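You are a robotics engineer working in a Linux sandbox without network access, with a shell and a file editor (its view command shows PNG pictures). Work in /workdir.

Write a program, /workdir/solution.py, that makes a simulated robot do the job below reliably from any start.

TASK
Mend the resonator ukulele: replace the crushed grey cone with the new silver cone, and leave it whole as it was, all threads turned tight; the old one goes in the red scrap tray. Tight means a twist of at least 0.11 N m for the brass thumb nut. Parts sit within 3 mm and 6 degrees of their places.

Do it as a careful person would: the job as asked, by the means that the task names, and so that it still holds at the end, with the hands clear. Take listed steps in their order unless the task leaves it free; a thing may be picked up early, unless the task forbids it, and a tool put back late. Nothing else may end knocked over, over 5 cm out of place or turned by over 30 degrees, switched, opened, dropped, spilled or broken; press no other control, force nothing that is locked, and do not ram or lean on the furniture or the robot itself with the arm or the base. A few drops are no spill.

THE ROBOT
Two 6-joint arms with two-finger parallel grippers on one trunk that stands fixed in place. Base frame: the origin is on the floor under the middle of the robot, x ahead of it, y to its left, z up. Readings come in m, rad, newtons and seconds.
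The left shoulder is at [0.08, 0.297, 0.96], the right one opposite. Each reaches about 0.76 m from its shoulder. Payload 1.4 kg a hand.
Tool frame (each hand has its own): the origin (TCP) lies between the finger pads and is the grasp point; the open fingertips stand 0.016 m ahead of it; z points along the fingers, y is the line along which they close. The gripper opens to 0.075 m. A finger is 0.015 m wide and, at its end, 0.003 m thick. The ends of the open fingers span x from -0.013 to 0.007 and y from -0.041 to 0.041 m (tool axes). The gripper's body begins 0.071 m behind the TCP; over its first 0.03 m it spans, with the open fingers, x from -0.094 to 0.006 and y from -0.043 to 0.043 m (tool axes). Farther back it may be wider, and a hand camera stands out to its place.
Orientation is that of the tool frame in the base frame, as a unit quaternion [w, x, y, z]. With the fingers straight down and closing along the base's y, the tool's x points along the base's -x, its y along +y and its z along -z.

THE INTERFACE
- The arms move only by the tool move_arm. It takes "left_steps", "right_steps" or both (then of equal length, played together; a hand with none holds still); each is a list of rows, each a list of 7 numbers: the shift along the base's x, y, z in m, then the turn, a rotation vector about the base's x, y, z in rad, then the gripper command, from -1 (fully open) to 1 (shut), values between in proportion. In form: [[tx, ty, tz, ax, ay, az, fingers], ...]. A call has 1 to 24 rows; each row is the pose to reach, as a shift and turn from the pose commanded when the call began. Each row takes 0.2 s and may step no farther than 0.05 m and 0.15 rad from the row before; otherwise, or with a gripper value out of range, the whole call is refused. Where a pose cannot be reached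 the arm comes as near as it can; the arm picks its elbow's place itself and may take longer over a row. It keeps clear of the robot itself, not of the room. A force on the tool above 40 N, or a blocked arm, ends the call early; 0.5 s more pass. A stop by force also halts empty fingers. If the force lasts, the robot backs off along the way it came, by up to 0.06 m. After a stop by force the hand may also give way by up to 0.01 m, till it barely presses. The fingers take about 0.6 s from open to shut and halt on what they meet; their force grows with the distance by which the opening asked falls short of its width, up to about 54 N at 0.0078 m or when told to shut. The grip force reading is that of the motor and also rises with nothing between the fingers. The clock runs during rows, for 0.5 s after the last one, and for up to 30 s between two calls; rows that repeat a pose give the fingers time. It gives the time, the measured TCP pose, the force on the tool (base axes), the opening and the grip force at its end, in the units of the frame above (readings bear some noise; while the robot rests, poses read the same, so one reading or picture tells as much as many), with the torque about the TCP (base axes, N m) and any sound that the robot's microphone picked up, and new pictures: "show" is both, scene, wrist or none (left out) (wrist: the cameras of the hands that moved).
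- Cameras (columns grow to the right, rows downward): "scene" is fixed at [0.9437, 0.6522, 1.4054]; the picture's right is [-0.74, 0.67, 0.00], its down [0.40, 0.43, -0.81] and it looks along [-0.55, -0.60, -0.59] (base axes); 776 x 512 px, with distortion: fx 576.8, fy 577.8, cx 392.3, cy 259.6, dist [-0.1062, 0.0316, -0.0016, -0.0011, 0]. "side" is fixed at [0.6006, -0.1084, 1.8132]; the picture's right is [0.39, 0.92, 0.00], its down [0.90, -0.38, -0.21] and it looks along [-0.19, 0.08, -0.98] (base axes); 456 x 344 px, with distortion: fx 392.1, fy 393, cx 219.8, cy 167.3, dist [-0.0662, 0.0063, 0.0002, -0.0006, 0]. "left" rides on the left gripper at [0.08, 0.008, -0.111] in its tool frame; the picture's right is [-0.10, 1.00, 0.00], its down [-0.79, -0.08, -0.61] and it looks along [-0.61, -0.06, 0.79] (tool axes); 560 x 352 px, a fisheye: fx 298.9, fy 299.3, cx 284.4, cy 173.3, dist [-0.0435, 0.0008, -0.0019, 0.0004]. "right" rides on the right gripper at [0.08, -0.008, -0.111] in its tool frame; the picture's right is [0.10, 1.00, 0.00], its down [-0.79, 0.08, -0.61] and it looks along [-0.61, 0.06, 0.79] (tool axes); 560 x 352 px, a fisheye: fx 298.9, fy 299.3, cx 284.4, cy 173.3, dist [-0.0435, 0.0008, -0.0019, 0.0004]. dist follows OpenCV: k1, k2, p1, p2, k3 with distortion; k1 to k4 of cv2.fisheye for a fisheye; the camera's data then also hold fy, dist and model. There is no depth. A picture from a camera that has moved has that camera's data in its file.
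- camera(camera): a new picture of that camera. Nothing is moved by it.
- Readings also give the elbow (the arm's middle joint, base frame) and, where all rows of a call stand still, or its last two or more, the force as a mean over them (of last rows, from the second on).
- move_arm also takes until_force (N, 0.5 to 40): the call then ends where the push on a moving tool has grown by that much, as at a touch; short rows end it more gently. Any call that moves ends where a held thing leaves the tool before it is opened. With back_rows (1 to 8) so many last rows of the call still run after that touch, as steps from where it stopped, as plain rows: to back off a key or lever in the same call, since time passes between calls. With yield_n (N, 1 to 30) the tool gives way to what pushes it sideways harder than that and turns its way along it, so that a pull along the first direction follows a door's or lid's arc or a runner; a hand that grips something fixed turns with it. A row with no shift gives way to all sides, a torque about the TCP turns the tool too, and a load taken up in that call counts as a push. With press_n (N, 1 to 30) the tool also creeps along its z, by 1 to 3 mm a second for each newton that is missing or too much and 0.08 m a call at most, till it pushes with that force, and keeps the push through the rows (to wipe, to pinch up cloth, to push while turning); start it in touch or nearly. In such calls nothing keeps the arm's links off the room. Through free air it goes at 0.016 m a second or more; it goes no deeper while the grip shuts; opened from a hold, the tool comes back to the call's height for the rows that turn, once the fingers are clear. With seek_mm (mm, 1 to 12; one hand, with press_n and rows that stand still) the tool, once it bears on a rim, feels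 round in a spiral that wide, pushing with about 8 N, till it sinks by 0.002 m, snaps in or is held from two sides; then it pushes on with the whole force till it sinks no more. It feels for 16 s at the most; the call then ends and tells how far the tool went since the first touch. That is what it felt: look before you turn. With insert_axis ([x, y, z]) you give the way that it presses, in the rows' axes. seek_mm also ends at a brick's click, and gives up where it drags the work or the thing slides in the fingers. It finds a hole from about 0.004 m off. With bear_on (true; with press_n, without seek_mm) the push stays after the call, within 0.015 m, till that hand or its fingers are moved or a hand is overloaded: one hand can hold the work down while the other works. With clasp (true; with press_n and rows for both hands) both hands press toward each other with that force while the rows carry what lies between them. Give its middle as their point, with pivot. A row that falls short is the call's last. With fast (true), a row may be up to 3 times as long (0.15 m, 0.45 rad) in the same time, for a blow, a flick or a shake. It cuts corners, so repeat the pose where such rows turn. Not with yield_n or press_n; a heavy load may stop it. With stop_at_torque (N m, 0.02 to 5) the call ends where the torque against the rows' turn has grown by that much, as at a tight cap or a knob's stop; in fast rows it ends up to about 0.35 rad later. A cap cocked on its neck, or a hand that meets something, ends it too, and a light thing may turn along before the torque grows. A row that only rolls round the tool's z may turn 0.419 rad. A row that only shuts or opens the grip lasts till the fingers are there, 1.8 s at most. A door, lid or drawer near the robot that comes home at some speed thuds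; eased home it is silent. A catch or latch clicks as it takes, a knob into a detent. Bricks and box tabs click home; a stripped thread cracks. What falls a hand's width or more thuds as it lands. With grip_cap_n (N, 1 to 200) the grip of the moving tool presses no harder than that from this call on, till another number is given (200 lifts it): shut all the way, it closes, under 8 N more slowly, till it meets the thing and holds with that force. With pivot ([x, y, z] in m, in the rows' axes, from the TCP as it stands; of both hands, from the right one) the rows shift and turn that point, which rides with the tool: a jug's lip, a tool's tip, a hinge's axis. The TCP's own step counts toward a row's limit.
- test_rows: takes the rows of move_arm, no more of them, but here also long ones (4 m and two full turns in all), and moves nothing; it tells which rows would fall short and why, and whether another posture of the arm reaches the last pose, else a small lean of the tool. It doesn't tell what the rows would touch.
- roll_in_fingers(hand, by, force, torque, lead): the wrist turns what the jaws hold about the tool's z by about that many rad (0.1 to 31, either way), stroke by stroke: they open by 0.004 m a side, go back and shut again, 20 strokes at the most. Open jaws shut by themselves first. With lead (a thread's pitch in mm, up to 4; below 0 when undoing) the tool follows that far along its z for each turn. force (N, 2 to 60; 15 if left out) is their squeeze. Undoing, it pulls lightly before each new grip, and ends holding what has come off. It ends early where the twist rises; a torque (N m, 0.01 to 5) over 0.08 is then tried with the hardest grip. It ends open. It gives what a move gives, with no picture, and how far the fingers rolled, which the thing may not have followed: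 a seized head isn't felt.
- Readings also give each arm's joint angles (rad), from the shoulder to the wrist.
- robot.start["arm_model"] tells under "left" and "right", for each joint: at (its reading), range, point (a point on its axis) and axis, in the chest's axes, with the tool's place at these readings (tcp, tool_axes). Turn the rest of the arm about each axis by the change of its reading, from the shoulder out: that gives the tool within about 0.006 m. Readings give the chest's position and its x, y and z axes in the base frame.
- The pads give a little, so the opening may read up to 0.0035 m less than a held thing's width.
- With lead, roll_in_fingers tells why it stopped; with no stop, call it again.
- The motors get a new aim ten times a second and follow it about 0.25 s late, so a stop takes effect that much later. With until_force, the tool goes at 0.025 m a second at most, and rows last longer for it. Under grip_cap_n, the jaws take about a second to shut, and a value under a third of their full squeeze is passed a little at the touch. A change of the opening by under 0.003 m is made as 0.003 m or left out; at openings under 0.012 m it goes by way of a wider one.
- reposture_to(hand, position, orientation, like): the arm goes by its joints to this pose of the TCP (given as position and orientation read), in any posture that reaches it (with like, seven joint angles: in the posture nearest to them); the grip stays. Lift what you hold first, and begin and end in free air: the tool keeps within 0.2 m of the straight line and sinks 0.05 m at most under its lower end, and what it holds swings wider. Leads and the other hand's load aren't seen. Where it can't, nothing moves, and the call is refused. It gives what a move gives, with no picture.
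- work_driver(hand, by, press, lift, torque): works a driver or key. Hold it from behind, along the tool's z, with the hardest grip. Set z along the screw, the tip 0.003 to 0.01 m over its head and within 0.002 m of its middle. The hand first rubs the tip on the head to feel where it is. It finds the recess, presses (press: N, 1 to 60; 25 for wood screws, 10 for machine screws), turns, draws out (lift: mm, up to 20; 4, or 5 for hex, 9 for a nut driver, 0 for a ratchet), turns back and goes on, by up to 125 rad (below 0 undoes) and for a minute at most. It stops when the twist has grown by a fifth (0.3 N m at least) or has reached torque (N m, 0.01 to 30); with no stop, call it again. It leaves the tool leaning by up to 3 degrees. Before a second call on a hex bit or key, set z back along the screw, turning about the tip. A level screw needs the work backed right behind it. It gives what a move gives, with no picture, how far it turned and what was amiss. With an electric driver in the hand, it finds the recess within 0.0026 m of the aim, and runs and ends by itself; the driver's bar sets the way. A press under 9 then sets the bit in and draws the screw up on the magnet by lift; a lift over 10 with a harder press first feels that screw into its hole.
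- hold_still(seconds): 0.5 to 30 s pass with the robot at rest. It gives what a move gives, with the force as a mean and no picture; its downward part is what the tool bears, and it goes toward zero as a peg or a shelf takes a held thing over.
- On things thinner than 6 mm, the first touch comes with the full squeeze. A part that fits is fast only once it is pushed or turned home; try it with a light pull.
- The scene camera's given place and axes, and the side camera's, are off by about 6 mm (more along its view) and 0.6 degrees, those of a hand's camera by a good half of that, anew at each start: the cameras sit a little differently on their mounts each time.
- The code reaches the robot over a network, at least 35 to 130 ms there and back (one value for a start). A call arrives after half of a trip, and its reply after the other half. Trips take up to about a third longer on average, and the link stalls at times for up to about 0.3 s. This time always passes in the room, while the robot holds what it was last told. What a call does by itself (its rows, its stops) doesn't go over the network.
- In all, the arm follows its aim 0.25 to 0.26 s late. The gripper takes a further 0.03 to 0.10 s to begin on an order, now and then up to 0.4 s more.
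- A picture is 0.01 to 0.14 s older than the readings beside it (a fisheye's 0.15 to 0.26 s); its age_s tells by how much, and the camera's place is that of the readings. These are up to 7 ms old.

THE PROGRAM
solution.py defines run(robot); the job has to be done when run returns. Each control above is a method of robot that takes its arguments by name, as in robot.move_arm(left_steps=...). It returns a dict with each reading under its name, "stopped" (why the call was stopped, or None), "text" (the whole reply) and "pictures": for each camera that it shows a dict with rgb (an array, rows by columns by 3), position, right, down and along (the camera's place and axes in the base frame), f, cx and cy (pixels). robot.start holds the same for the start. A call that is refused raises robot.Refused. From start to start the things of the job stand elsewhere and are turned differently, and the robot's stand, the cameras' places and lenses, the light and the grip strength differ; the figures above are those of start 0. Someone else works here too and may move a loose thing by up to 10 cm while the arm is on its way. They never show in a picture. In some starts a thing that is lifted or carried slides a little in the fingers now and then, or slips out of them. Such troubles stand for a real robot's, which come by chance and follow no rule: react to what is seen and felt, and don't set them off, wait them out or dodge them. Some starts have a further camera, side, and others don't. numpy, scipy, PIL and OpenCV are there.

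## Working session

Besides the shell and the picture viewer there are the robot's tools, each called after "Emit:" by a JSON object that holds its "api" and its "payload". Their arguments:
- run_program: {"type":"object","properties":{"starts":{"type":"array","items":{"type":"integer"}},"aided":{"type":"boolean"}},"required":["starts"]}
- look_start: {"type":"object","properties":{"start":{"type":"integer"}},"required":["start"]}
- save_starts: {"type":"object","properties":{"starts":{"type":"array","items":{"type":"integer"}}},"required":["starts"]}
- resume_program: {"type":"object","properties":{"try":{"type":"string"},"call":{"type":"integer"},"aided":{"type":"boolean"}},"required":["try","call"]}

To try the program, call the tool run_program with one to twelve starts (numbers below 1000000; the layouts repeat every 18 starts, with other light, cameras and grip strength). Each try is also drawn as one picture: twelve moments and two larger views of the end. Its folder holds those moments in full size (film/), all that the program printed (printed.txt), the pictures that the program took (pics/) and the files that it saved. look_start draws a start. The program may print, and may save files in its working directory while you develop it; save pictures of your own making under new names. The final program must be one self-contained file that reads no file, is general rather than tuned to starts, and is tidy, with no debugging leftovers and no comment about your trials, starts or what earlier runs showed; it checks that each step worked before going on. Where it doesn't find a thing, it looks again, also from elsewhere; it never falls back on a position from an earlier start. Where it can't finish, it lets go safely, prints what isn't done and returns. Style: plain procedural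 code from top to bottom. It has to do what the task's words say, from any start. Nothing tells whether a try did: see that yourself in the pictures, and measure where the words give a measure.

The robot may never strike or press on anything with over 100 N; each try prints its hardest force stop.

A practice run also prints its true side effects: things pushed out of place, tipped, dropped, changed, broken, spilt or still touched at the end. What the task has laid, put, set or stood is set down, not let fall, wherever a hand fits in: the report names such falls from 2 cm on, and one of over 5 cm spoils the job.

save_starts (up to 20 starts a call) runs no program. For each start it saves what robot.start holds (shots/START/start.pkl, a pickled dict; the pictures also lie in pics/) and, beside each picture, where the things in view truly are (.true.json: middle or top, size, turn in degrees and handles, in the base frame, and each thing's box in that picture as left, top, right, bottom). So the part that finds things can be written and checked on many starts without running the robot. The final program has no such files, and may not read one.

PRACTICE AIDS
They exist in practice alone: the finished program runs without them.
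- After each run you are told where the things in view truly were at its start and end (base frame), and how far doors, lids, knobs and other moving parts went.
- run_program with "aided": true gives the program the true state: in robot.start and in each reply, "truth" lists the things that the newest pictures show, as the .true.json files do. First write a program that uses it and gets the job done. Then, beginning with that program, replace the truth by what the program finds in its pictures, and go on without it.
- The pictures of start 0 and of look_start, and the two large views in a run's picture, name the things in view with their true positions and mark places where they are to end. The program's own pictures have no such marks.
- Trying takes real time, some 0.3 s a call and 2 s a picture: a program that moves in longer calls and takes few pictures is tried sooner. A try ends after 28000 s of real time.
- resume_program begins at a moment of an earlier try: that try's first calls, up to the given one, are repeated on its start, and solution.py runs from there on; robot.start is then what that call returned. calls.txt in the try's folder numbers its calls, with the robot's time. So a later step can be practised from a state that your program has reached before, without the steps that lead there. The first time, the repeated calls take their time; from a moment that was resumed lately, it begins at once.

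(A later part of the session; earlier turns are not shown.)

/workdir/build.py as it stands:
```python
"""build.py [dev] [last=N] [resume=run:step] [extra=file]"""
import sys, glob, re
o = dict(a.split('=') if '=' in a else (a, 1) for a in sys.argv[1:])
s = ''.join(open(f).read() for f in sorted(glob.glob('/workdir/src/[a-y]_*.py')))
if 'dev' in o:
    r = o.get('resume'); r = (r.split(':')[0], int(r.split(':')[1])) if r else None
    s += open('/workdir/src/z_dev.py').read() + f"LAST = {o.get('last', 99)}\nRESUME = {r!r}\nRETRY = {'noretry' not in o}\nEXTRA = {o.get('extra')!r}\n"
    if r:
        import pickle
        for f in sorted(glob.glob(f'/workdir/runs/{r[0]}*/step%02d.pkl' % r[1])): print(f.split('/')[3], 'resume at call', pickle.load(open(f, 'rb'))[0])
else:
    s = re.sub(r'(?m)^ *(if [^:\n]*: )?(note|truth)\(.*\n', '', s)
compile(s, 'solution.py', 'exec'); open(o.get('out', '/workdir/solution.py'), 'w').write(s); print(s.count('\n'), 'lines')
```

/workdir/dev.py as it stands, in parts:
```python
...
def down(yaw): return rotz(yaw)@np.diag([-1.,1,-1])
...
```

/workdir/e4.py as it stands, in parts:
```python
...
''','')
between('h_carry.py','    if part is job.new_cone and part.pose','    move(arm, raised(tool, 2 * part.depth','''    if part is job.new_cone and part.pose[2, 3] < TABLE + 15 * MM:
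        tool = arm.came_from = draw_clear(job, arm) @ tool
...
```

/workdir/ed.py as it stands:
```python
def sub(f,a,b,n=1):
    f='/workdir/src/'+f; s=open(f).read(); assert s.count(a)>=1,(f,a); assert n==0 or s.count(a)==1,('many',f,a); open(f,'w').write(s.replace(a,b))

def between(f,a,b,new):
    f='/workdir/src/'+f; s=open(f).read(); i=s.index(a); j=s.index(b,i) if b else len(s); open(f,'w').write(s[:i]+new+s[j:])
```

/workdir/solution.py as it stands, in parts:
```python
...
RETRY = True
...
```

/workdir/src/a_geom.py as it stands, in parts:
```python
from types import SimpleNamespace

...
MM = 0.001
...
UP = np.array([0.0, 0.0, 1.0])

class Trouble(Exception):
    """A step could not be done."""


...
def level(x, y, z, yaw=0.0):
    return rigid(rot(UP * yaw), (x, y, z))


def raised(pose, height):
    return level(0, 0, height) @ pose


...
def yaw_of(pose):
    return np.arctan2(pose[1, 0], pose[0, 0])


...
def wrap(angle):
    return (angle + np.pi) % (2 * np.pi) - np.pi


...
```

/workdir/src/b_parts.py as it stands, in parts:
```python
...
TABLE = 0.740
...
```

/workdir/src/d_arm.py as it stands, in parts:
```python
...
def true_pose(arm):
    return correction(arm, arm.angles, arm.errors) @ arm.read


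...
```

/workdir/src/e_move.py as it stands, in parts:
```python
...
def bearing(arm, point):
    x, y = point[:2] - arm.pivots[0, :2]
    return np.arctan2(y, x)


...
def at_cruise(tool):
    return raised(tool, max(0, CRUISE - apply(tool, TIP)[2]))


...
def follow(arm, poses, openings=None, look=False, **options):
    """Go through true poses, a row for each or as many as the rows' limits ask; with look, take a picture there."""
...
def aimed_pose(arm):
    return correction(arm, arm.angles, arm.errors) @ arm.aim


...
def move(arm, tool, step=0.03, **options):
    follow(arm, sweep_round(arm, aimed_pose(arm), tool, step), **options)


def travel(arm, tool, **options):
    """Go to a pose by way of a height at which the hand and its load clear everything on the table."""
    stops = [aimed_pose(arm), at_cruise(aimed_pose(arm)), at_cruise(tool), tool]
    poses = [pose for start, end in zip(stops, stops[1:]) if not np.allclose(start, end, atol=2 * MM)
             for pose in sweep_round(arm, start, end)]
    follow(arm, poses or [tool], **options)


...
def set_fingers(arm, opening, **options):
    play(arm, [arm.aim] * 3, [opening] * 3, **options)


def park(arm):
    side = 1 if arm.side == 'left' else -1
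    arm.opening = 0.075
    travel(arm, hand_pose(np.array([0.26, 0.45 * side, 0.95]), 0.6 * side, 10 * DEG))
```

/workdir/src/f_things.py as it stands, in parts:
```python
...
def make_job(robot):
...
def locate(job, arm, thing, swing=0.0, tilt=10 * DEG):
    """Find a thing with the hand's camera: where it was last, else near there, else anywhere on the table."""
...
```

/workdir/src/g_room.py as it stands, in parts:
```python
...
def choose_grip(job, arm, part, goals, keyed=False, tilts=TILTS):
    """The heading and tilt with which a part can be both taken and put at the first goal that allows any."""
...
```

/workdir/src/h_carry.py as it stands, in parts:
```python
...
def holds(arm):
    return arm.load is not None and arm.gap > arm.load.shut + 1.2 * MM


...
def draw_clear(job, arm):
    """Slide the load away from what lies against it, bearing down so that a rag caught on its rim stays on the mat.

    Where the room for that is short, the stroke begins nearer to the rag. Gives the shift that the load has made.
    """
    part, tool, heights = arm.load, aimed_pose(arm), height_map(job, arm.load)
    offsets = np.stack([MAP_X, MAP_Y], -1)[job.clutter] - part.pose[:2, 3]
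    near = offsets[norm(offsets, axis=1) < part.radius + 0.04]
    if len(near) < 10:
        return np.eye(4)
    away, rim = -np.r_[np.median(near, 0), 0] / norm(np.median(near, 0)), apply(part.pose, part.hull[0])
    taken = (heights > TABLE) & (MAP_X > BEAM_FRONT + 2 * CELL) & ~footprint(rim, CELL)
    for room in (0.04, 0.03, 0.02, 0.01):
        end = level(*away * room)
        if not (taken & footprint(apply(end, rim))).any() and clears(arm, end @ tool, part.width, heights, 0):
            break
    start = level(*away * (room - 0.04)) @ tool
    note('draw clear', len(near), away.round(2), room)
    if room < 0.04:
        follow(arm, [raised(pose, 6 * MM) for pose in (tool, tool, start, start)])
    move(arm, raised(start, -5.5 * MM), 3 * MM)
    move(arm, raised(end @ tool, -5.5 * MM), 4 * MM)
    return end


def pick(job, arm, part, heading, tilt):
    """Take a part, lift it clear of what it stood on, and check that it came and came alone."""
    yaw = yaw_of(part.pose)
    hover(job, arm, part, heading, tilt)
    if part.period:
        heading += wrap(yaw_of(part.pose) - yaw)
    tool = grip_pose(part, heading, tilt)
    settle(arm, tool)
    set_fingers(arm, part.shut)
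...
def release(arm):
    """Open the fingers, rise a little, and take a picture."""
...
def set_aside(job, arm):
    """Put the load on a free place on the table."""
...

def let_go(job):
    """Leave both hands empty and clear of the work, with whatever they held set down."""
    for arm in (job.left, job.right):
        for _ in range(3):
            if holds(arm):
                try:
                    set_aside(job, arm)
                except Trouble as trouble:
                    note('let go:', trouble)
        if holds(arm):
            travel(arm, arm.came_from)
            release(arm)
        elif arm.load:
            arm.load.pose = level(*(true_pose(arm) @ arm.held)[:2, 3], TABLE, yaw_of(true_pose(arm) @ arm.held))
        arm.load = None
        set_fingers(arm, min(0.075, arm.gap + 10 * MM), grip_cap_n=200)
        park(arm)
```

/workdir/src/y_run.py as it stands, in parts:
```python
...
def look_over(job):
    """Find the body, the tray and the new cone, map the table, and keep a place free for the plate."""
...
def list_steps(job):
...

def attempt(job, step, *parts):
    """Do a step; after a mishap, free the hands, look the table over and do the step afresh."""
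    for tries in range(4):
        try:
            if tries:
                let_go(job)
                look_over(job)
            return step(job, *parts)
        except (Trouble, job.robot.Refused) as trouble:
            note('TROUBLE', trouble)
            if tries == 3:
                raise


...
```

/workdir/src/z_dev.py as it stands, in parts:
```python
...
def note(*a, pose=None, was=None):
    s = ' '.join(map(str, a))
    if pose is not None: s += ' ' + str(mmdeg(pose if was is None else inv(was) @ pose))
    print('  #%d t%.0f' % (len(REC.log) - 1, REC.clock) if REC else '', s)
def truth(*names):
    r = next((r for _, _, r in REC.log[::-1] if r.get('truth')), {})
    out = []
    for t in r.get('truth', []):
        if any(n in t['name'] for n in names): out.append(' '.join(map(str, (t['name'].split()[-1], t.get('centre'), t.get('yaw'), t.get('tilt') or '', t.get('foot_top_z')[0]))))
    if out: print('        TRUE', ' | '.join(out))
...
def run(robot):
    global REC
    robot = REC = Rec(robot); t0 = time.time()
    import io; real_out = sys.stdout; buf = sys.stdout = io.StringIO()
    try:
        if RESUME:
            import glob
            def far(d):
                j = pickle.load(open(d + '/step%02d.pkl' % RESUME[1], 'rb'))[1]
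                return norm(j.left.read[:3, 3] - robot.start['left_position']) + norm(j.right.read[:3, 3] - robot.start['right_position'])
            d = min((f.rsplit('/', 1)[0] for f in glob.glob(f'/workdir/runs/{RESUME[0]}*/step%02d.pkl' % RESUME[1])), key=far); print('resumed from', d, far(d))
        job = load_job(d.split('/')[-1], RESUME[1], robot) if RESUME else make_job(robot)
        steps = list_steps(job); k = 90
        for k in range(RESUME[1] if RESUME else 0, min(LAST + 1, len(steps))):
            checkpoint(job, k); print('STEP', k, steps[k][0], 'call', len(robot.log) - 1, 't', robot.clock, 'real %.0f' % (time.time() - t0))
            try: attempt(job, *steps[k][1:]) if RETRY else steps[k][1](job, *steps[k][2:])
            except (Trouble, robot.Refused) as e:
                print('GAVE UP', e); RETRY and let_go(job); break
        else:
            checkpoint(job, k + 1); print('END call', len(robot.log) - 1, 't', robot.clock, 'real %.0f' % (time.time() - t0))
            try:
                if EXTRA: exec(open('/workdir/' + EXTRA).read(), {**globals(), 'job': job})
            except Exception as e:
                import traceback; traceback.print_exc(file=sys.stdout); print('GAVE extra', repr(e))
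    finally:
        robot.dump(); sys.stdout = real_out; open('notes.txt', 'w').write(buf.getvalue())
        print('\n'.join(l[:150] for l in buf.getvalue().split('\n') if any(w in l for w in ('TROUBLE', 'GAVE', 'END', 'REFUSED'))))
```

```bash
cd /workdir; cat src/f_things.py src/g_room.py
```

```text
# ---------------------------------------------------------------- the things, and looking for them

def make_thing(name, outline, hull, period=0, **more):
    """Something to be found; period is the turn, in degrees, after which it looks the same (0: any turn)."""
    return SimpleNamespace(name=name, outline=outline, hull=hull, period=period * DEG, pose=None, seated=False,
                           radius=norm(hull[0][:, :2], axis=1).max(), **more)


def make_part(name, outline, hull, grip, width, seat, depth, period=0):
    """A thing to be carried. In millimetres: how high it is gripped, how wide it is there, where it sits
    in the body's frame, and how far above that seat it meets its stud, pin or well."""
    return make_thing(name, outline, hull, period, grip=grip * MM, width=width * MM, depth=depth * MM,
                      shut=max(0, width - 8) * MM, seat=level(*np.array(seat) * MM))


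def make_job(robot):
    job = SimpleNamespace(robot=robot, left=make_arm(robot, 'left'), right=make_arm(robot, 'right'), kept=None)
    job.body = make_thing('body', COVERED_BODY, BODY_HULL, 360)
    job.tray = make_thing('tray', TRAY, TRAY_HULL, 90)
    job.nuts = [make_part('thumb nut', NUT, mound(8, 8, 9), 2, 16, (x, y, 7), 3) for x, y in STUDS]
    job.plate = make_part('cover plate', PLATE, mound(94.5, 45, 28.5), 19, 20, (0, 0, 0), 10, 360)
    job.bridge = make_part('bridge', BRIDGE, mound(22, 20, 16), 9.5, 4, (0, 0, 7), 6, 180)
    job.old_cone = make_part('crushed cone', CRUSHED_CONE, mound(75.5, 13, 33), 22.5, 24, (0, 0, -24), 24)
    job.new_cone = make_part('new cone', CONE, mound(75.5, 13, 33), 22.5, 24, (0, 0, -24), 24)
    for nut in job.nuts:
        nut.bias = None
    job.parts = [*job.nuts, job.plate, job.bridge, job.old_cone, job.new_cone]
    for part in job.parts:
        part.seated = part is not job.new_cone
    return job


def place(job, thing, pose):
    """Note where a thing is; the seated parts go with the body."""
    thing.pose = pose
    for part in job.parts:
        if part.seated and job.body.pose is not None:
            part.pose = job.body.pose @ part.seat


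def loose_things(job):
    return [thing for thing in (job.body, job.tray, *job.parts) if thing.pose is not None and not thing.seated]


def hide_others(job, view, thing, height):
    """Leave the other things out of a view, but not one on which a thing at this height would lie."""
    for other in loose_things(job):
        under = other is job.body and height > DECK - 30 * MM or other is job.tray and thing is job.old_cone
        if other is not thing and not under:
            hide(view, apply(other.pose, np.vstack(other.hull)))
    return view


def outline_of(job, thing):
    return OPEN_BODY if thing is job.body and not job.plate.seated else thing.outline


def turns_of(thing, span=2 * np.pi):
    """Turns to try; their step divides that of the plate's rings of holes, so no hole is favoured over the next."""
    count = int(min(thing.period, span) / (6 * DEG))
    return np.arange(-count, count + 1) * 3 * DEG


def sight(job, arm, thing, reach=0.02):
    """Whether the newest picture shows a thing within reach of where it was last; its pose is then renewed."""
    if arm.load:
        arm.load.pose = true_pose(arm) @ arm.held
    outline, last = outline_of(job, thing), level(*thing.pose[:3, 3], yaw_of(thing.pose))
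    view = hide_others(job, hand_view(arm), thing, last[2, 3])
    spread = freedom(3, min(2, thing.radius / 0.012), 0.4, 2)
    searches = [(0, ()), (0.02, turns_of(thing, 0.25)), (reach, turns_of(thing))][:2 + (reach > 0.02)]
    guesses = (search(view, outline, last, span, turns, max(0.7 * MM, span / 90))[0][1] if span else last
               for span, turns in searches)
    found = best_of(fit(view, outline, guess, spread) for guess in guesses)
    note('sight', thing.name, round(found.share, 2), found.hits, pose=found.pose, was=last)
    if found.share < (0.6 if thing.period else 0.45) or found.hits < 16:
        return False
    if thing.name.endswith('cone') and fit(view, HUB, found.pose, freedom(1, 1, 0.1, 0.1), (2, 2)).hits < 6:
        return False  # a rim without a hub is the ledge of the empty well
    place(job, thing, found.pose)
    return True


def look_pose(arm, point, swing=0.0, tilt=10 * DEG, height=CRUISE):
    """A pose from which the hand's camera sees a point, as near as can be to this swing from the bearing and tilt."""
    outward = norm(point[:2] - arm.pivots[0, :2]) > 0.3
    for k in range(9):
        lean = tilt + 5 * DEG * k if outward else min(tilt, 10 * DEG)
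        turn = swing * 0.8 ** k if outward else swing + np.copysign(10 * DEG * k, swing)
        tool = hand_pose(point, bearing(arm, point) + turn, lean, TIP + UP * (height - point[2]) / np.cos(lean))
        if in_reach(arm, tool):
            return tool
    raise Trouble('a place is too far off to be looked at')


def fixed_views(job):
    names = [name for name in ('scene', 'side') if name in job.robot.start['pictures']]
    pictures = [job.robot.camera(camera=name)['pictures'][name] for name in names]
    return [make_view(picture, camera_pose(picture)) for picture in pictures]


def table_views(arm):
    """Pictures of all the table that the arm can reach, taken from above and from both sides."""
    views, side = [], 1 if arm.side == 'left' else -1
    arm.opening = 0.075
    for angle, swing in ((15, 95), (-15, 95), (-45, 95), (-30, -95), (0, -95), (30, -95)):
        place = arm.pivots[0] + rot(UP * side * angle * DEG) @ [0.41, 0, 0]
        tools = [hand_pose(np.r_[place[:2], z], side * (angle + swing) * DEG, 0, TIP) for z in (0.92, 0.9, 0.88)]
        travel(arm, next((tool for tool in tools if in_reach(arm, tool)), tools[-1]), look=True)
        views.append(hand_view(arm))
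    return views


def likely_poses(job, views, thing, heights):
    """Where on the table the views suggest a thing to be, the likeliest first."""
    outline = np.vstack([SIDES, outline_of(job, thing)[::2]]) if thing is job.body else thing.outline
    cell, found = np.clip(thing.radius / 12, 1.5 * MM, 3 * MM), []
    for view in views:
        for height in heights:
            masked = hide_others(job, SimpleNamespace(**{**vars(view), 'clear': view.clear.copy()}), thing, height)
            found += search(masked, outline, level(0.45, 0.1, height), 0.45, turns_of(thing), cell, 3)
    poses = []
    for score, pose in sorted(found, key=lambda pair: -pair[0]):
        reached = thing is job.tray or thing is job.old_cone or norm(pose[:2, 3] - job.left.pivots[0, :2]) < 0.7
        if reached and pose[0, 3] > BEAM_FRONT and all(norm((pose - other)[:3, 3]) > 0.03 for other in poses):
            if len(poses) < 2: note('likely', thing.name, round(score, 2), pose=pose)
            poses.append(pose)
    return poses[:4]


def locate(job, arm, thing, swing=0.0, tilt=10 * DEG):
    """Find a thing with the hand's camera: where it was last, else near there, else anywhere on the table."""
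    def found_at(pose):
        thing.pose = pose
        for height in (CRUISE, CRUISE + 0.08):
            try:
                travel(arm, look_pose(arm, thing.pose[:3, 3], swing, tilt, height), look=True)
            except Trouble:
                continue
            if sight(job, arm, thing, 0.13):
                return True
        return False

    if thing.pose is not None and found_at(thing.pose):
        return
    heights = [DECK] if thing is job.body else [TABLE] if thing is job.tray else [TABLE, DECK + 2 * MM]
    thing.pose = None
    park(arm)
    for take_views in (lambda: fixed_views(job), lambda: table_views(arm)):
        if any(found_at(pose) for pose in likely_poses(job, take_views(), thing, heights)):
            return
        thing.pose = None
    raise Trouble(f'the {thing.name} is nowhere to be seen')


def calibrate(job, arm):
    """Learn the arm's errors from pictures of the body taken in different postures."""
    body, sightings = job.body, []
    stances = [(0, 10, 120), (-95, 10, 80), (-35, 30, 70), (0, 5, 70), (35, 30, 70), (95, 10, 80)]
    for swing, tilt, height in stances * 2:
        try:
            travel(arm, look_pose(arm, body.pose[:3, 3], swing * DEG, tilt * DEG, DECK + height * MM), look=True)
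        except Trouble:
            continue
        view, outline = hand_view(arm), outline_of(job, body)
        searches = [(0.04, turns, rise) for rise in (0, -0.012, 0.012) for turns in ([0.0], turns_of(body, 0.25))]
        searches = searches * bool(sightings) + [(0.13, turns_of(body), rise) for rise in (0, -0.012, 0.012)]
        guesses = (search(view, np.vstack([outline, SIDES]), raised(body.pose, rise), reach, turns,
                          max(MM, reach / 90))[0][1] for reach, turns, rise in searches)
        found = best_of(fit(view, outline, guess, freedom(10, 10, 3, 3), (6, 4, 3, 2, 2)) for guess in guesses)
        if found.share < 0.7 or found.hits < 60:
            note('calibrate: no body', round(found.share, 2), found.hits)
            if sightings:
                continue
            break
        sightings.append((arm.angles, arm.read, inv(true_pose(arm)) @ found.pose, found.doubt))
        pose, misfit = calibrate_arm(arm, sightings)
        note('calibrate', round(found.share, 2), found.hits, round(misfit, 2), (found.doubt * [1e3, 1e3, 1e3, 57, 57, 57]).round(1), pose=pose)
        if misfit > 2:
            sightings = sightings[-1:]
            pose, _ = calibrate_arm(arm, sightings)
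        place(job, body, pose)
        if len(sightings) == len(stances):
            arm.ready = True
            break
    return arm.ready


def prepare_arm(job, arm):
    """Find the hand camera's place on its mount and the body on the table, and calibrate the arm by them."""
    park(arm)
    for _ in range(3):
        follow(arm, [aimed_pose(arm)], look=True)
        arm.mount, share = calibrate_mount(arm, arm.reply['pictures'][arm.side])
        note('mount', round(share, 2), pose=inv(arm.given_mount) @ arm.mount)
        if share > 0.6:
            break
        travel(arm, level(0.04, 0, 0) @ aimed_pose(arm))
    else:
        raise Trouble('the hand camera does not show the fingers')
    if job.body.pose is not None and calibrate(job, arm):
        return
    for take_views in (lambda: fixed_views(job), lambda: table_views(arm)):
        for job.body.pose in likely_poses(job, take_views(), job.body, [DECK]):
            if calibrate(job, arm):
                return
    raise Trouble('the ukulele is nowhere to be seen')


# ---------------------------------------------------------------- free room on the table, and choosing grips

CELL, HALF, MAP_MIDDLE = 4 * MM, 150, np.array([0.45, 0.1, TABLE])
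MAP_X, MAP_Y = np.meshgrid(*(MAP_MIDDLE[k] + np.arange(-HALF, HALF + 1) * CELL for k in (0, 1)))
TILTS = np.array([10, 15, 5, 0, 20, 25, 30, 35, 40, 44, 48, 52, 56, 60]) * DEG
SWINGS = np.array([0, -20, 20, -40, 40, -60, 60, -75, 75, -90, 90]) * DEG


def cells(points):
    return np.clip(((points[:, :2] - MAP_MIDDLE[:2]) / CELL).round().astype(np.int32) + HALF, 0, 2 * HALF)


def footprint(points, margin=0.0):
    """The map's cells under a convex thing, and those within margin of it."""
    outside = np.ones(MAP_X.shape, np.uint8)
    cv2.fillConvexPoly(outside, cv2.convexHull(cells(points)), 0)
    return room_in(outside) <= margin


def room_in(free):
    return cv2.distanceTransform(np.uint8(free), cv2.DIST_L2, cv2.DIST_MASK_PRECISE) * CELL


def tint_of(view):
    r, g, b = np.moveaxis(np.log(cv2.GaussianBlur(view.rgb, (0, 0), 1.0) + 10), -1, 0)
    return np.stack([g - r, g - b], -1)


def mat_in(job, view):
    """The map's cells that a view shows, and those in which it shows the green mat."""
    green = np.float32(norm(tint_of(view) - job.tint, axis=-1) < 0.1)
    shown, green = top_down(view, [view.clear, green], MAP_MIDDLE, HALF, CELL)
    shown = (shown > 0.99) & (np.hypot(MAP_X - view.pose[0, 3], MAP_Y - view.pose[1, 3]) < 0.6)
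    return shown, shown & (green > 0.6)


def map_table(job, views):
    """Note where the mat is bare, where it is bare but for tape, and where other things lie on it."""
    tints = np.vstack([tint_of(view)[view.clear > 0] for view in views])
    job.tint = np.median(tints[(abs(tints - (0.25, 0.2)) < (0.18, 0.22)).all(1) & (tints.sum(1) > 0.22)], 0)
    job.mat = np.any([mat_in(job, hide_others(job, view, None, TABLE))[1] for view in views], 0)
    job.mat = cv2.medianBlur(np.uint8(job.mat), 3) > 0
    job.flat = room_in(room_in(~job.mat) <= 14 * MM) > 14 * MM
    wide = room_in(job.flat) > 12 * MM
    table = footprint(np.c_[MAP_X[wide], MAP_Y[wide]])
    job.clutter = table & ~job.flat
    job.flat |= np.roll(job.flat, -12, axis=1) & ~table  # the plate may stand a little over the front edge
    for thing in loose_things(job):
        job.clutter &= ~footprint(apply(thing.pose, thing.hull[0]), 20 * MM)


def height_map(job, part):
    """How high the things other than a part stand over each cell of the map."""
    heights = np.where(MAP_X < BEAM_FRONT, BEAM_TOP, TABLE + 35 * MM * job.clutter)
    for other in (job.body, job.tray, *job.parts):
        if other is not part and other.pose is not None:
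            foot, top = (apply(other.pose, points) for points in other.hull)
            for points, z in ((foot, (foot[:, 2].mean() + top[:, 2].max()) / 2), (top, top[:, 2].max())):
                heights = np.maximum(heights, z * footprint(points))
    if not job.plate.seated:
        heights[footprint(apply(job.body.pose, job.new_cone.hull[0]))] = DECK
    return cv2.dilate(heights, np.ones((3, 3)))


def free_spots(job, arm, part):
    """Places on the table where a part can wait, the best first."""
    free = (job.flat if part is job.plate else job.mat) & (MAP_X > BEAM_FRONT + 15 * MM)
    taken = [(thing, thing.pose) for thing in loose_things(job) if thing is not part]
    if part is not job.plate and job.kept is not None:
        taken.append((job.plate, job.kept))
    for thing, pose in taken:
        free &= ~footprint(apply(pose, thing.hull[0]), 8 * MM)
    room = room_in(free) - part.radius
    far = np.hypot(MAP_X - arm.pivots[0, 0], MAP_Y - arm.pivots[0, 1])
    way = np.hypot(MAP_X - part.pose[0, 3], MAP_Y - part.pose[1, 3])
    cost = 0.2 * way + np.maximum(0, far - 0.46) + np.maximum(0, 0.3 - far) - 2 * np.minimum(room, 0.02)
    least = 0 if part is job.plate else 8 * MM
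    cost[(room <= least) | (far > 0.69)] = np.inf
    spots = []
    while len(spots) < 60 and np.isfinite(cost.min()):
        best = np.unravel_index(cost.argmin(), cost.shape)
        spots.append(level(MAP_X[best], MAP_Y[best], TABLE))
        cost[np.hypot(MAP_X - MAP_X[best], MAP_Y - MAP_Y[best]) < 15 * MM] = np.inf
    return spots


def check_spot(job, arm, part, spot):
    """Make sure by the newest picture that nothing has been put on a place since the map was made."""
    view = hide_others(job, hand_view(arm), None, TABLE)
    shown, green = mat_in(job, view)
    area = footprint(apply(spot, part.hull[0]), 0 if part is job.plate else 8 * MM)
    shown &= area & (room_in(job.mat) > CELL)
    note('spot', part.name, shown.sum(), 'of', area.sum(), 'green', (shown & green).sum())
    if (shown & ~green).sum() > 0.2 * area.sum():
        job.mat[area] = job.flat[area] = False
        raise Trouble(f'the place for the {part.name} is taken')


def clears(arm, tool, gap, heights, spare=1):
    """Whether the hand above its fingertips, and its camera, stay over the heights."""
    gripper = np.array([(x, y, -56) for x in (6, -44, -94) for y in (-45, 0, 45)]) * MM
    camera = apply(arm.mount, np.array([(x, y, 0) for x in (-20, 0, 20) for y in (-20, 20)]) * MM)
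    points = apply(tool, np.vstack([*finger_blocks(gap)[2:4], gripper, camera]))
    column, row = cells(points).T
    return (points[:, 2] > heights[row, column] + 5 * MM * spare).all()


def in_view(arm, tool, heights, spare):
    """Whether nothing stands between the hand's camera and its fingertips."""
    line = np.linspace(apply(tool, TIP), (tool @ arm.mount)[:3, 3], 12)[3:]
    column, row = cells(line).T
    return (line[:, 2] > heights[row, column] + (24 * spare - 12) * MM).all()


def usable(arm, tool, part, heights, spare=1):
    if part.radius < 0.03 and apply(tool, TIP)[2] < TABLE + 0.02 and not in_view(arm, tool, heights, spare):
        return False
    return clears(arm, tool, part.width + 12 * MM, heights, spare) and \
        in_reach(arm, tool, spare) and in_reach(arm, at_cruise(tool), spare)


def grip_pose(part, heading, tilt):
    return pinch_pose(apply(part.pose, UP * part.grip), heading, tilt)


def squared_to(part, heading):
    """A part's pose once fingers with this heading have shut on it: its y axis lies along them."""
    yaw = heading + np.pi / 2
    if part.period and abs(wrap(yaw - yaw_of(part.pose))) > np.pi / 2:
        yaw += np.pi
    return level(*part.pose[:3, 3], yaw)


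def placing(arm, part, held, goal, keyed, heights, spare=1):
    """The goal, turned as suits the arm unless it is keyed; None if the hand cannot put the part there."""
    ahead = bearing(arm, goal[:3, 3]) - heading_of(goal @ inv(held))
    for turn in np.arange(0, 6, part.period) if keyed else ahead + SWINGS:
        turned = goal @ level(0, 0, 0, turn)
        if usable(arm, turned @ inv(held), part, heights, spare):
            return turned
    return None


def choose_grip(job, arm, part, goals, keyed=False, tilts=TILTS):
    """The heading and tilt with which a part can be both taken and put at the first goal that allows any."""
    heights, ahead = height_map(job, part), bearing(arm, part.pose[:3, 3])
    swings = wrap(yaw_of(part.pose) - ahead + np.array([-np.pi, np.pi]) / 2) if part.period else SWINGS
    for spare in (1, 0.5, 0):
        grips = []
        for tilt in tilts:
            for heading in ahead + np.array(sorted(swings, key=abs)):
                if usable(arm, grip_pose(part, heading, tilt), part, heights, spare):
                    grips.append((heading, tilt, inv(grip_pose(part, heading, tilt)) @ squared_to(part, heading)))
                    if not part.period:
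                        break
        for goal in goals:
            for heading, tilt, held in grips:
                if placing(arm, part, held, goal, keyed, heights, spare) is not None:
                    note('grip', arm.side, part.name, 'swing', round(wrap(heading - ahead) / DEG), 'tilt', round(tilt / DEG), 'spare', spare, pose=goal)
                    return SimpleNamespace(heading=heading, tilt=tilt, goal=goal, spare=spare)
    raise Trouble(f'the {part.name} cannot be taken where it is to go')
```

```bash
cd /workdir; cat src/i_nuts.py; cat t43.py; python3 t43.py 033_start9 162 167 new; python3 t43.py 033_start11 151 157 new;  python3 t43.py 033_start6 155 163 new
```

```text
# ---------------------------------------------------------------- turning the thumb nuts

PITCH, NUT_TIGHT, NUT_FREE = 0.8 * MM, 2 * MM, 7 * MM


def stud_pose(job, nut, heading, tilt, height=4 * MM):
    return pinch_pose(apply(job.body.pose, [*nut.seat[:2, 3], height]), heading, tilt)


def swing_step(tilt):
    """Radians a row in a quick stroke: fewer where the wrist goes round a wider circle."""
    return min(0.435, 0.435 * np.sqrt(0.079 / (0.044 + 0.2 * np.sin(tilt))))


def choose_swing(job, arm, nut):
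    """The tilt at which strokes round a stud turn its nut fastest, and the headings between which they go."""
    heights, ahead, best = height_map(job, nut), bearing(arm, (job.body.pose @ nut.seat)[:3, 3]), None
    for tilt in np.arange(10, 46, 5) * DEG:
        if not usable(arm, stud_pose(job, nut, ahead, tilt), nut, heights):
            continue
        ends = [ahead, ahead]
        for k, step in enumerate((-4 * DEG, 4 * DEG)):
            while clears(arm, tool := stud_pose(job, nut, ends[k] + step, tilt), 24 * MM, heights) and \
                    in_reach(arm, tool):
                ends[k] += step
        span = ends[1] - ends[0]
        rate = (span - 1.2 * swing_step(tilt)) / (2 * span / swing_step(tilt) + 3) * (1 - tilt / 3)
        if span > 45 * DEG and (best is None or rate > best.rate):
            best = SimpleNamespace(tilt=tilt, ahead=ahead, low=ends[0], high=ends[1], rate=rate)
    if best is None:
        raise Trouble('a stud is out of reach')
    note('swing', round(best.tilt / DEG), round((best.low - ahead) / DEG), round((best.high - ahead) / DEG))
    return best


def arc(job, nut, swing, start, end, step, height=4 * MM):
    """Poses that turn the hand about a stud's axis."""
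    headings = np.linspace(start, end, int(abs(end - start) / step) + 2)[1:]
    return [stud_pose(job, nut, heading, swing.tilt, height) for heading in headings]


def heading_now(arm, swing):
    return swing.ahead + wrap(heading_of(aimed_pose(arm)) - swing.ahead)


def spin(job, arm, nut, swing, height, goal):
    """Turn a nut from one height toward another by quick strokes, for as long as the fingers keep finding it.

    The strokes bear down on the nut, so that a loose one stays on its stud.
    """
    start, end = (swing.low, swing.high) if goal > height else (swing.high, swing.low)
    rise = PITCH * (swing.high - swing.low - 1.2 * swing_step(swing.tilt)) / (2 * np.pi)
    for k, foot in enumerate(np.arange(height, goal, np.copysign(rise, goal - height))):
        grip = np.interp(foot, [NUT_TIGHT, NUT_FREE], [3.5 * MM, 6.5 * MM])
        back = arc(job, nut, swing, heading_now(arm, swing), start, swing_step(swing.tilt), grip)
        forth = arc(job, nut, swing, start, end, swing_step(swing.tilt), 3.5 * MM)
        squeeze = 8 * MM if goal > height and k == 0 else 12 * MM
        try:
            follow(arm, back + forth, [23 * MM] * len(back) + [squeeze] * len(forth), fast=True)
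        except Trouble:
            break
        if not squeeze + 1.2 * MM < arm.gap < 17.5 * MM:
            break
    note('spun', k + 1, arm.gap, arm.reply[arm.side + '_finger_force'], arm.reply[arm.side + '_ft_force'])


def tighten(job, arm, nut, swing):
    """Turn a nut slowly till it twice in a row stops the wrist; whether it did."""
    stops = 0
    for _ in range(int(4 * np.pi / (swing.high - swing.low)) + 2):
        start = min(swing.high, heading_now(arm, swing) + 1.2) if stops else swing.high
        back = arc(job, nut, swing, heading_now(arm, swing), start, swing_step(swing.tilt))
        follow(arm, back, [23 * MM] * len(back), fast=True, grip_cap_n=200)
        follow(arm, back[-1:] * 4, [0.0] * 4, grip_cap_n=35)
        if not 12 * MM < arm.gap < 17.5 * MM:
            break
        follow(arm, arc(job, nut, swing, start, max(swing.low, start - 3.1), 0.135), stop_at_torque=0.18)
        turned = start - heading_now(arm, swing)
        note('tighten', round(turned, 2), bool(arm.reply['stopped']), arm.gap, arm.reply[arm.side + '_finger_force'])
        stops = stops + 1 if arm.reply['stopped'] and (stops == 0 or turned < 0.7) else int(bool(arm.reply['stopped']))
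        if stops == 2:
            break
    set_fingers(arm, 23 * MM, grip_cap_n=200)
    return stops == 2


def nut_height(job, arm, nut):
    """How high a nut's foot stands over the deck in the newest picture; None if its stud is bare."""
    view, seat = hand_view(arm), job.body.pose @ nut.seat
    found = max((fit(view, NUT, raised(seat, rise * MM), freedom(0.3, 4, 0.1, 0.01), (4, 3, 2, 2))
                 for rise in (-5, -2.5, 0)), key=lambda found: found.hits)
    height = (inv(job.body.pose) @ found.pose)[2, 3]
    note('nut height', round(found.share, 2), found.hits, round(height / MM, 1))
    truth('nut', 'body')
    if found.share < 0.45 or not -MM < height < NUT_FREE + 2.5 * MM:
        return None
    if nut.bias is None:  # the first picture shows the nut as it is when tight
        nut.bias = np.clip(height - NUT_TIGHT, -1.5 * MM, 1.5 * MM)
    return height - nut.bias


def look_at_stud(job, arm, nut, swing):
    """Swing back over a stud with open fingers and measure how high its nut stands."""
    if norm((aimed_pose(arm) - stud_pose(job, nut, heading_now(arm, swing), swing.tilt))[:3, 3]) < 8 * MM:
        back = arc(job, nut, swing, heading_now(arm, swing), swing.ahead, swing_step(swing.tilt))
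        follow(arm, back, [23 * MM] * len(back), fast=True)
    hover(job, arm, nut, swing.ahead, swing.tilt)
    height = nut_height(job, arm, nut)
    if height is None:
        nut.seated = False
        raise Trouble('a thumb nut is not on its stud')
    return height


def unscrew(job, arm, nut):
    """Undo a nut till it stands loose on its stud, and lift it off."""
    locate(job, arm, job.body)
    swing = choose_swing(job, arm, nut)
    for batch in range(5):
        height = look_at_stud(job, arm, nut, swing)
        if batch and height > NUT_FREE - (0.3 + 0.4 * batch) * PITCH:
            return pick(job, arm, nut, swing.ahead, swing.tilt)
        settle(arm, stud_pose(job, nut, swing.ahead, swing.tilt))
        spin(job, arm, nut, swing, np.clip(height, NUT_TIGHT, NUT_FREE - PITCH), NUT_FREE + 0.8 * PITCH)
    raise Trouble('a thumb nut does not come loose')


def screw_on(job, nut):
    """Set a nut on its stud and turn it tight."""
    arm = job.left
    if nut.seated:
        locate(job, arm, job.body)
    swing = choose_swing(job, arm, nut)
    if nut.seated:
        height = look_at_stud(job, arm, nut, swing)
        settle(arm, stud_pose(job, nut, swing.ahead, swing.tilt))
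    else:
        fetch(job, arm, nut, lambda: [job.body.pose @ nut.seat], tilts=[swing.tilt, *TILTS])
        press_home(job, arm, bring_over(job, arm, job.body, nut.seat))
        tool = aimed_pose(arm)
        about = level(*(true_pose(arm) @ arm.held)[:3, 3])
        turns = np.linspace(0, max(-1.0, swing.low - heading_now(arm, swing)), 6)[1:]
        follow(arm, [about @ level(0, 0, 0, turn) @ inv(about) @ tool for turn in turns], fast=True)
        set_fingers(arm, 23 * MM)
        arm.load, nut.seated, height = None, True, NUT_FREE - PITCH
        place(job, job.body, job.body.pose)
    for _ in range(3):
        if height > NUT_TIGHT + PITCH:
            spin(job, arm, nut, swing, height, NUT_TIGHT)
        tight = tighten(job, arm, nut, swing)
        height = look_at_stud(job, arm, nut, swing)
        if tight and height < NUT_TIGHT + 2 * PITCH:
            return
        settle(arm, stud_pose(job, nut, swing.ahead, swing.tilt))
    raise Trouble('a thumb nut does not turn tight')
from dv import *
import sys
np.set_printoptions(precision=1,suppress=True,linewidth=200)
run,a,b=sys.argv[1],int(sys.argv[2]),int(sys.argv[3]); names=sys.argv[4:]
log=pickle.load(open(f'/workdir/runs/{run}/log.pkl','rb'))
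for c in range(a,min(b+1,len(log))):
    n,kw,r=log[c]; p=np.array(r['left_position'])*1e3; d=p-np.array(log[c-1][2]['left_position'])*1e3
    w=np.array(kw.get('left_steps',[[0]*7]))
    print(c,len(w),'cmd',w[-1,:3]*1e3,'went',d,'F',r['left_ft_force'],'elb %.2f'%r['left_joint angles'][3],'gap',r['left_finger_gap'],*[f"{t['centre']} {t['yaw']:.0f} {t['tilt']}" for t in r.get('truth',[]) if any(x in t['name'] for x in names)][:3])
162 2 cmd [-0.1  1.1 -1.8] went [ 0.1  0.5 -2.4] F [-0.7, -0.3, 0.6] elb 1.87 gap 0.0354 [0.423, 0.374, 0.758] -82 0
163 3 cmd [0. 0. 0.] went [-0.5  0.9 -0.3] F [-0.1, -0.4, 1.8] elb 1.88 gap 0.0224 [0.423, 0.375, 0.759] -82 0
164 2 cmd [ 0.   0.  -5.6] went [-0.7  0.5 -1.7] F [0.0, -0.5, 14.1] elb 1.88 gap 0.0224 [0.423, 0.375, 0.758] -82 0
165 11 cmd [-34.6 -19.6   0. ] went [-12.1 -11.6   0. ] F [3.5, 2.0, 7.9] elb 2.07 gap 0.0224 [0.413, 0.367, 0.758] -83 0
166 7 cmd [13.2 10.8  2.6] went [-11.2   2.8   0.2] F [-1.8, -0.7, 7.4] elb 1.89 gap 0.0224 [0.398, 0.367, 0.759] -84 0
167 7 cmd [24.4  8.   2.4] went [28.4  6.5  2.2] F [0.7, -0.5, 4.6] elb 1.88 gap 0.0222 [0.427, 0.374, 0.761] -86 2
151 2 cmd [-0.1  1.4 -2.4] went [ 0.   1.1 -2.8] F [0.2, -0.4, 1.1] elb 2.08 gap 0.0365 [0.39, 0.363, 0.759] -90 1
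152 3 cmd [0. 0. 0.] went [-0.1 -0.3  0. ] F [0.0, 0.6, 1.6] elb 2.08 gap 0.0221 [0.39, 0.362, 0.759] -90 1
153 4 cmd [13.9 14.7  6. ] went [14.1 16.6  4.9] F [-1.9, -0.4, 0.4] elb 1.99 gap 0.0221 [0.404, 0.379, 0.764] -90 1
154 4 cmd [ -0.   -0.  -11.5] went [-0.7  0.7 -6.9] F [-2.2, 0.3, 11.6] elb 1.99 gap 0.0221 [0.404, 0.379, 0.758] -90 0
155 11 cmd [-27.9 -29.2   0.1] went [-10.1 -21.1   0.3] F [2.4, 2.8, 10.4] elb 2.15 gap 0.0221 [0.396, 0.362, 0.758] -91 0
156 7 cmd [-3.2  4.3  2.1] went [-22.9  -4.1  -0.8] F [-1.2, -2.0, 10.6] elb 2.08 gap 0.0221 [0.37, 0.354, 0.759] -91 0
157 7 cmd [19.7  8.4  2.9] went [23.7  6.5  2.8] F [0.1, -0.4, 3.9] elb 2.07 gap 0.0221 [0.395, 0.36, 0.76] -92 1
155 2 cmd [ 0.4  0.5 -0.7] went [ 0.   0.4 -0.5] F [-0.6, -1.4, 0.4] elb 2.59 gap 0.036 [0.267, 0.285, 0.759] -45 1
156 3 cmd [0. 0. 0.] went [ 0.2  0.7 -0.1] F [-0.9, -1.4, 0.4] elb 2.59 gap 0.0225 [0.266, 0.285, 0.759] -45 1
157 4 cmd [ 0.1 10.   6.1] went [1.2 9.5 4.8] F [0.5, -1.0, 0.6] elb 2.58 gap 0.0225 [0.268, 0.294, 0.764] -45 1
158 4 cmd [ -0.    0.  -11.6] went [-2.3  0.7 -7.7] F [-2.3, -1.2, 28.1] elb 2.58 gap 0.0225 [0.267, 0.295, 0.758] -45 0
159 11 cmd [ -0.2 -39.9  -0.1] went [  1.3 -20.3   0.8] F [1.4, 8.1, 20.8] elb 2.57 gap 0.023 [0.267, 0.279, 0.758] -48 0
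160 7 cmd [0.  9.5 2. ] went [ 0.1 -9.6  0.4] F [-3.4, -1.5, 14.1] elb 2.59 gap 0.0225 [0.267, 0.263, 0.761] -45 2
161 3 cmd [0. 0. 0.] went [-0.8  0.2 -1.8] F [0.9, -0.1, 0.5] elb 2.60 gap 0.0355 [0.267, 0.263, 0.758] -45 0
162 5 cmd [-0.4  0.1 35.4] went [-0.3 -0.7 33.6] F [-0.3, 0.4, -0.3] elb 2.54 gap 0.0355 [0.267, 0.263, 0.758] -45 0
163 3 cmd [0. 0. 0.] went [-0.1  0.1  0.3] F [0.9, 0.6, -0.8] elb 2.54 gap 0.0455 [0.267, 0.263, 0.758] -45 0
```

```bash
cd /workdir; cat x3.py; cat ed.py; W=150 ./nt 033_start9 160 215 | head -70
```

```text
arm, cone = job.left, job.new_cone
def tc(w):
    r = job.robot.camera(camera='scene'); t = [t for t in r.get('truth', []) if 'cloth' in t['name']]
    note('END', w, t and t[0]['centre'], arm.reply['left_ft_force'])
grip = choose_grip(job, arm, cone, [cone.pose])
locate(job, arm, cone, wrap(grip.heading - bearing(arm, cone.pose[:3, 3])))
job.bridge.seated = False; job.bridge.pose = level(cone.pose[0, 3] - 0.075, cone.pose[1, 3] - 0.07, TABLE)
pick(job, arm, cone, grip.heading, grip.tilt); tc('picked')
travel(arm, level(-0.05, -0.05, 0) @ at_cruise(aimed_pose(arm)), look=True); tc('away')
def sub(f,a,b,n=1):
    f='/workdir/src/'+f; s=open(f).read(); assert s.count(a)>=1,(f,a); assert n==0 or s.count(a)==1,('many',f,a); open(f,'w').write(s.replace(a,b))

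def between(f,a,b,new):
    f='/workdir/src/'+f; s=open(f).read(); i=s.index(a); j=s.index(b,i) if b else len(s); open(f,'w').write(s[:i]+new+s[j:])
```

```bash
cd /workdir; cat nt; grep -n "" runs/033_start9/notes.txt | sed -n '/#16[0-9] /,$p' | cut -c1-170 | head -80
```

```text
#!/bin/bash
# nt RUN_startS [fromstep] [tostep]
awk -v a=${2:-0} -v b=${3:-99} '/^STEP/{s=$2} s>=a&&s<=b' /workdir/runs/$1/notes.txt | cut -c1-${W:-170}
138:  #160 t448 sight new cone 0.82 108 [-0.8 -0.9  1.1  1.1 -0.1 -0. ]
139:  #163 t452 shut new cone 0.0224 49.2 [ 0.4  0.4  0.8 -0.1 -0.2  0. ]
140:  #163 t452 draw clear 21 [-0.9 -0.5 -0. ] 0.04
141:  #165 t456 TROUBLE the arm did not get where it was sent
142:  #165 t456 let go: there is no place in reach for the new cone
143:  #165 t456 let go: there is no place in reach for the new cone
144:  #165 t456 let go: there is no place in reach for the new cone
145:  #166 t458 TROUBLE the arm did not get where it was sent
146:  #166 t458 let go: there is no place in reach for the new cone
147:  #166 t458 let go: there is no place in reach for the new cone
148:  #166 t458 let go: there is no place in reach for the new cone
149:  #184 t491 sight new cone 0.87 127 [ 1.2 -1.  -0.7 -0.3 -0.7 -0. ]
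150:  #185 t493 sight body 1.0 134 [-10.5 -12.8  -1.7   0.1  -0.2   0.1]
151:        TRUE cone [0.428, 0.374, 0.758] -86.0  0.74 | plate [0.635, 0.246, 0.755] -95.0  0.74 | cone [0.421, -0.217, 0.762] -89.0  0.744 | tray [0.423, -0.211, 0.754]
152:  #185 t493 grip left new cone swing 0 tilt 10 spare 1 [455.6 137.5 773.1  -0.   -0.2 -53.9]
153:  #186 t496 sight new cone 0.88 128 [ 0.   0.2  0.3 -0.2 -0.6  0. ]
154:  #186 t496 grip left new cone swing 0 tilt 10 spare 1 [455.6 137.5 773.1  -0.   -0.2 -53.9]
155:  #187 t498 sight new cone 0.82 106 [-1.1  0.8 -0.1 -0.4 -1.  -0. ]
156:  #190 t502 shut new cone 0.0222 44.3 [-1.1 -0.7  1.4  0.2  0.1 -0.4]
157:  #190 t502 draw clear 27 [-0.9 -0.5 -0. ] 0.04
158:  #192 t505 TROUBLE the arm did not get where it was sent
159:  #192 t505 let go: there is no place in reach for the new cone
160:  #192 t505 let go: there is no place in reach for the new cone
161:  #192 t505 let go: there is no place in reach for the new cone
162:  #193 t508 TROUBLE the arm did not get where it was sent
163:GAVE UP the arm did not get where it was sent
164:  #193 t508 let go: there is no place in reach for the new cone
165:  #193 t508 let go: there is no place in reach for the new cone
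166:  #193 t508 let go: there is no place in reach for the new cone
```

```bash
cd /workdir; cp -r src src_bak_033; python3 - <<'EOF'
from ed import *
between('h_carry.py', "    start = level(*away * (room - 0.04)) @ tool\n", "def pick(", '''    start, sink = level(*away * (room - 0.04)) @ tool, 1.5 * MM
    note('draw clear', len(near), away.round(2), room)
    if room < 0.04:
        follow(arm, [raised(pose, 6 * MM) for pose in (tool, tool, start, start)])
    for gone in np.array([0, 0, 0, 0, 8, 16, 24, 32, 40, 44]) * MM:
        move(arm, level(*away * gone - UP * sink) @ start, 4 * MM)
        note('slide', round(gone / MM), round(sink / MM, 1), arm.reply[arm.side + '_ft_force'], ((true_pose(arm) - start)[:3, 3] / MM).round(1))
        sink = min(7 * MM, sink + np.clip((4 - arm.reply[arm.side + '_ft_force'][2]) * 0.3, -1.5, 1.2) * MM)
    return end


''')
between('h_carry.py', "def let_go(job):", None, '''def let_go(job, arm):
    """Leave a hand empty and clear of the work, with whatever it held set down."""
    for _ in range(3):
        if holds(arm):
            with suppress(Trouble):
                set_aside(job, arm)
    if holds(arm):
        with suppress(Trouble):
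            travel(arm, arm.came_from)
        release(arm)
    elif arm.load:
        arm.load.pose = level(*(true_pose(arm) @ arm.held)[:2, 3], TABLE, yaw_of(true_pose(arm) @ arm.held))
    arm.load = None
    set_fingers(arm, min(0.075, arm.gap + 10 * MM), grip_cap_n=200)
    park(arm)
''')
sub('a_geom.py', "from types import", "from contextlib import suppress\nfrom types import")
EOF
grep -n "let_go" src/*.py
```

```text
src/h_carry.py:239:def let_go(job, arm):
src/y_run.py:121:                let_go(job)
src/y_run.py:138:            let_go(job)
src/z_dev.py:73:                print('GAVE UP', e); RETRY and let_go(job); break
```

```bash
cd /workdir; python3 - <<'EOF'
from ed import *
between('y_run.py', "def attempt(", None, '''def free_hands(job):
    for arm in (job.left, job.right):
        for _ in range(3):
            with suppress(Trouble, job.robot.Refused):
                let_go(job, arm)
                break


def attempt(job, step, *parts):
    """Do a step; after a mishap, free the hands, look the table over and begin it afresh. Gives what defeated it."""
    for tries in range(4):
        try:
            if tries:
                look_over(job)
            step(job, *parts)
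            return None
        except (Trouble, job.robot.Refused) as trouble:
            mishap = str(trouble)
            note('TROUBLE', trouble)
            free_hands(job)
    return mishap


def run(robot):
    job = make_job(robot)
    steps = list_steps(job)
    for k, (_, step, *parts) in enumerate(steps):
        mishap = attempt(job, step, *parts)
        if mishap is not None:
            print(f'Stopped, as {mishap}. Not done:', '; '.join(words for words, *_ in steps[k:]))
            return
''')
sub('z_dev.py', """            try: attempt(job, *steps[k][1:]) if RETRY else steps[k][1](job, *steps[k][2:])
            except (Trouble, robot.Refused) as e:
                print('GAVE UP', e); RETRY and let_go(job); break
""", """            try: e = attempt(job, *steps[k][1:]) if RETRY else steps[k][1](job, *steps[k][2:])
            except (Trouble, robot.Refused) as x: e = str(x)
            if e is not None:
                print('GAVE UP', e); break
""")
sub('z_dev.py', "def truth(*names):", """class Trouble(Exception):
    def __init__(s, *a): super().__init__(*a); note('raised:', *a)
def truth(*names):""")
EOF
cat > x3.py <<'EOF'
arm, cone = job.left, job.new_cone
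def tc(w):
    r = job.robot.camera(camera='scene'); t = [t for t in r.get('truth', []) if 'cloth' in t['name']]
    note('END', w, t and t[0]['centre'], arm.reply['left_ft_force'])
grip = choose_grip(job, arm, cone, [cone.pose])
locate(job, arm, cone, wrap(grip.heading - bearing(arm, cone.pose[:3, 3])))
tc('before')
pick(job, arm, cone, grip.heading, grip.tilt); tc('picked')
travel(arm, level(-0.05, -0.05, 0) @ at_cruise(aimed_pose(arm)), look=True); tc('away')
EOF
python3 build.py dev last=0 noretry extra=x3.py
```

```text
1594 lines
```

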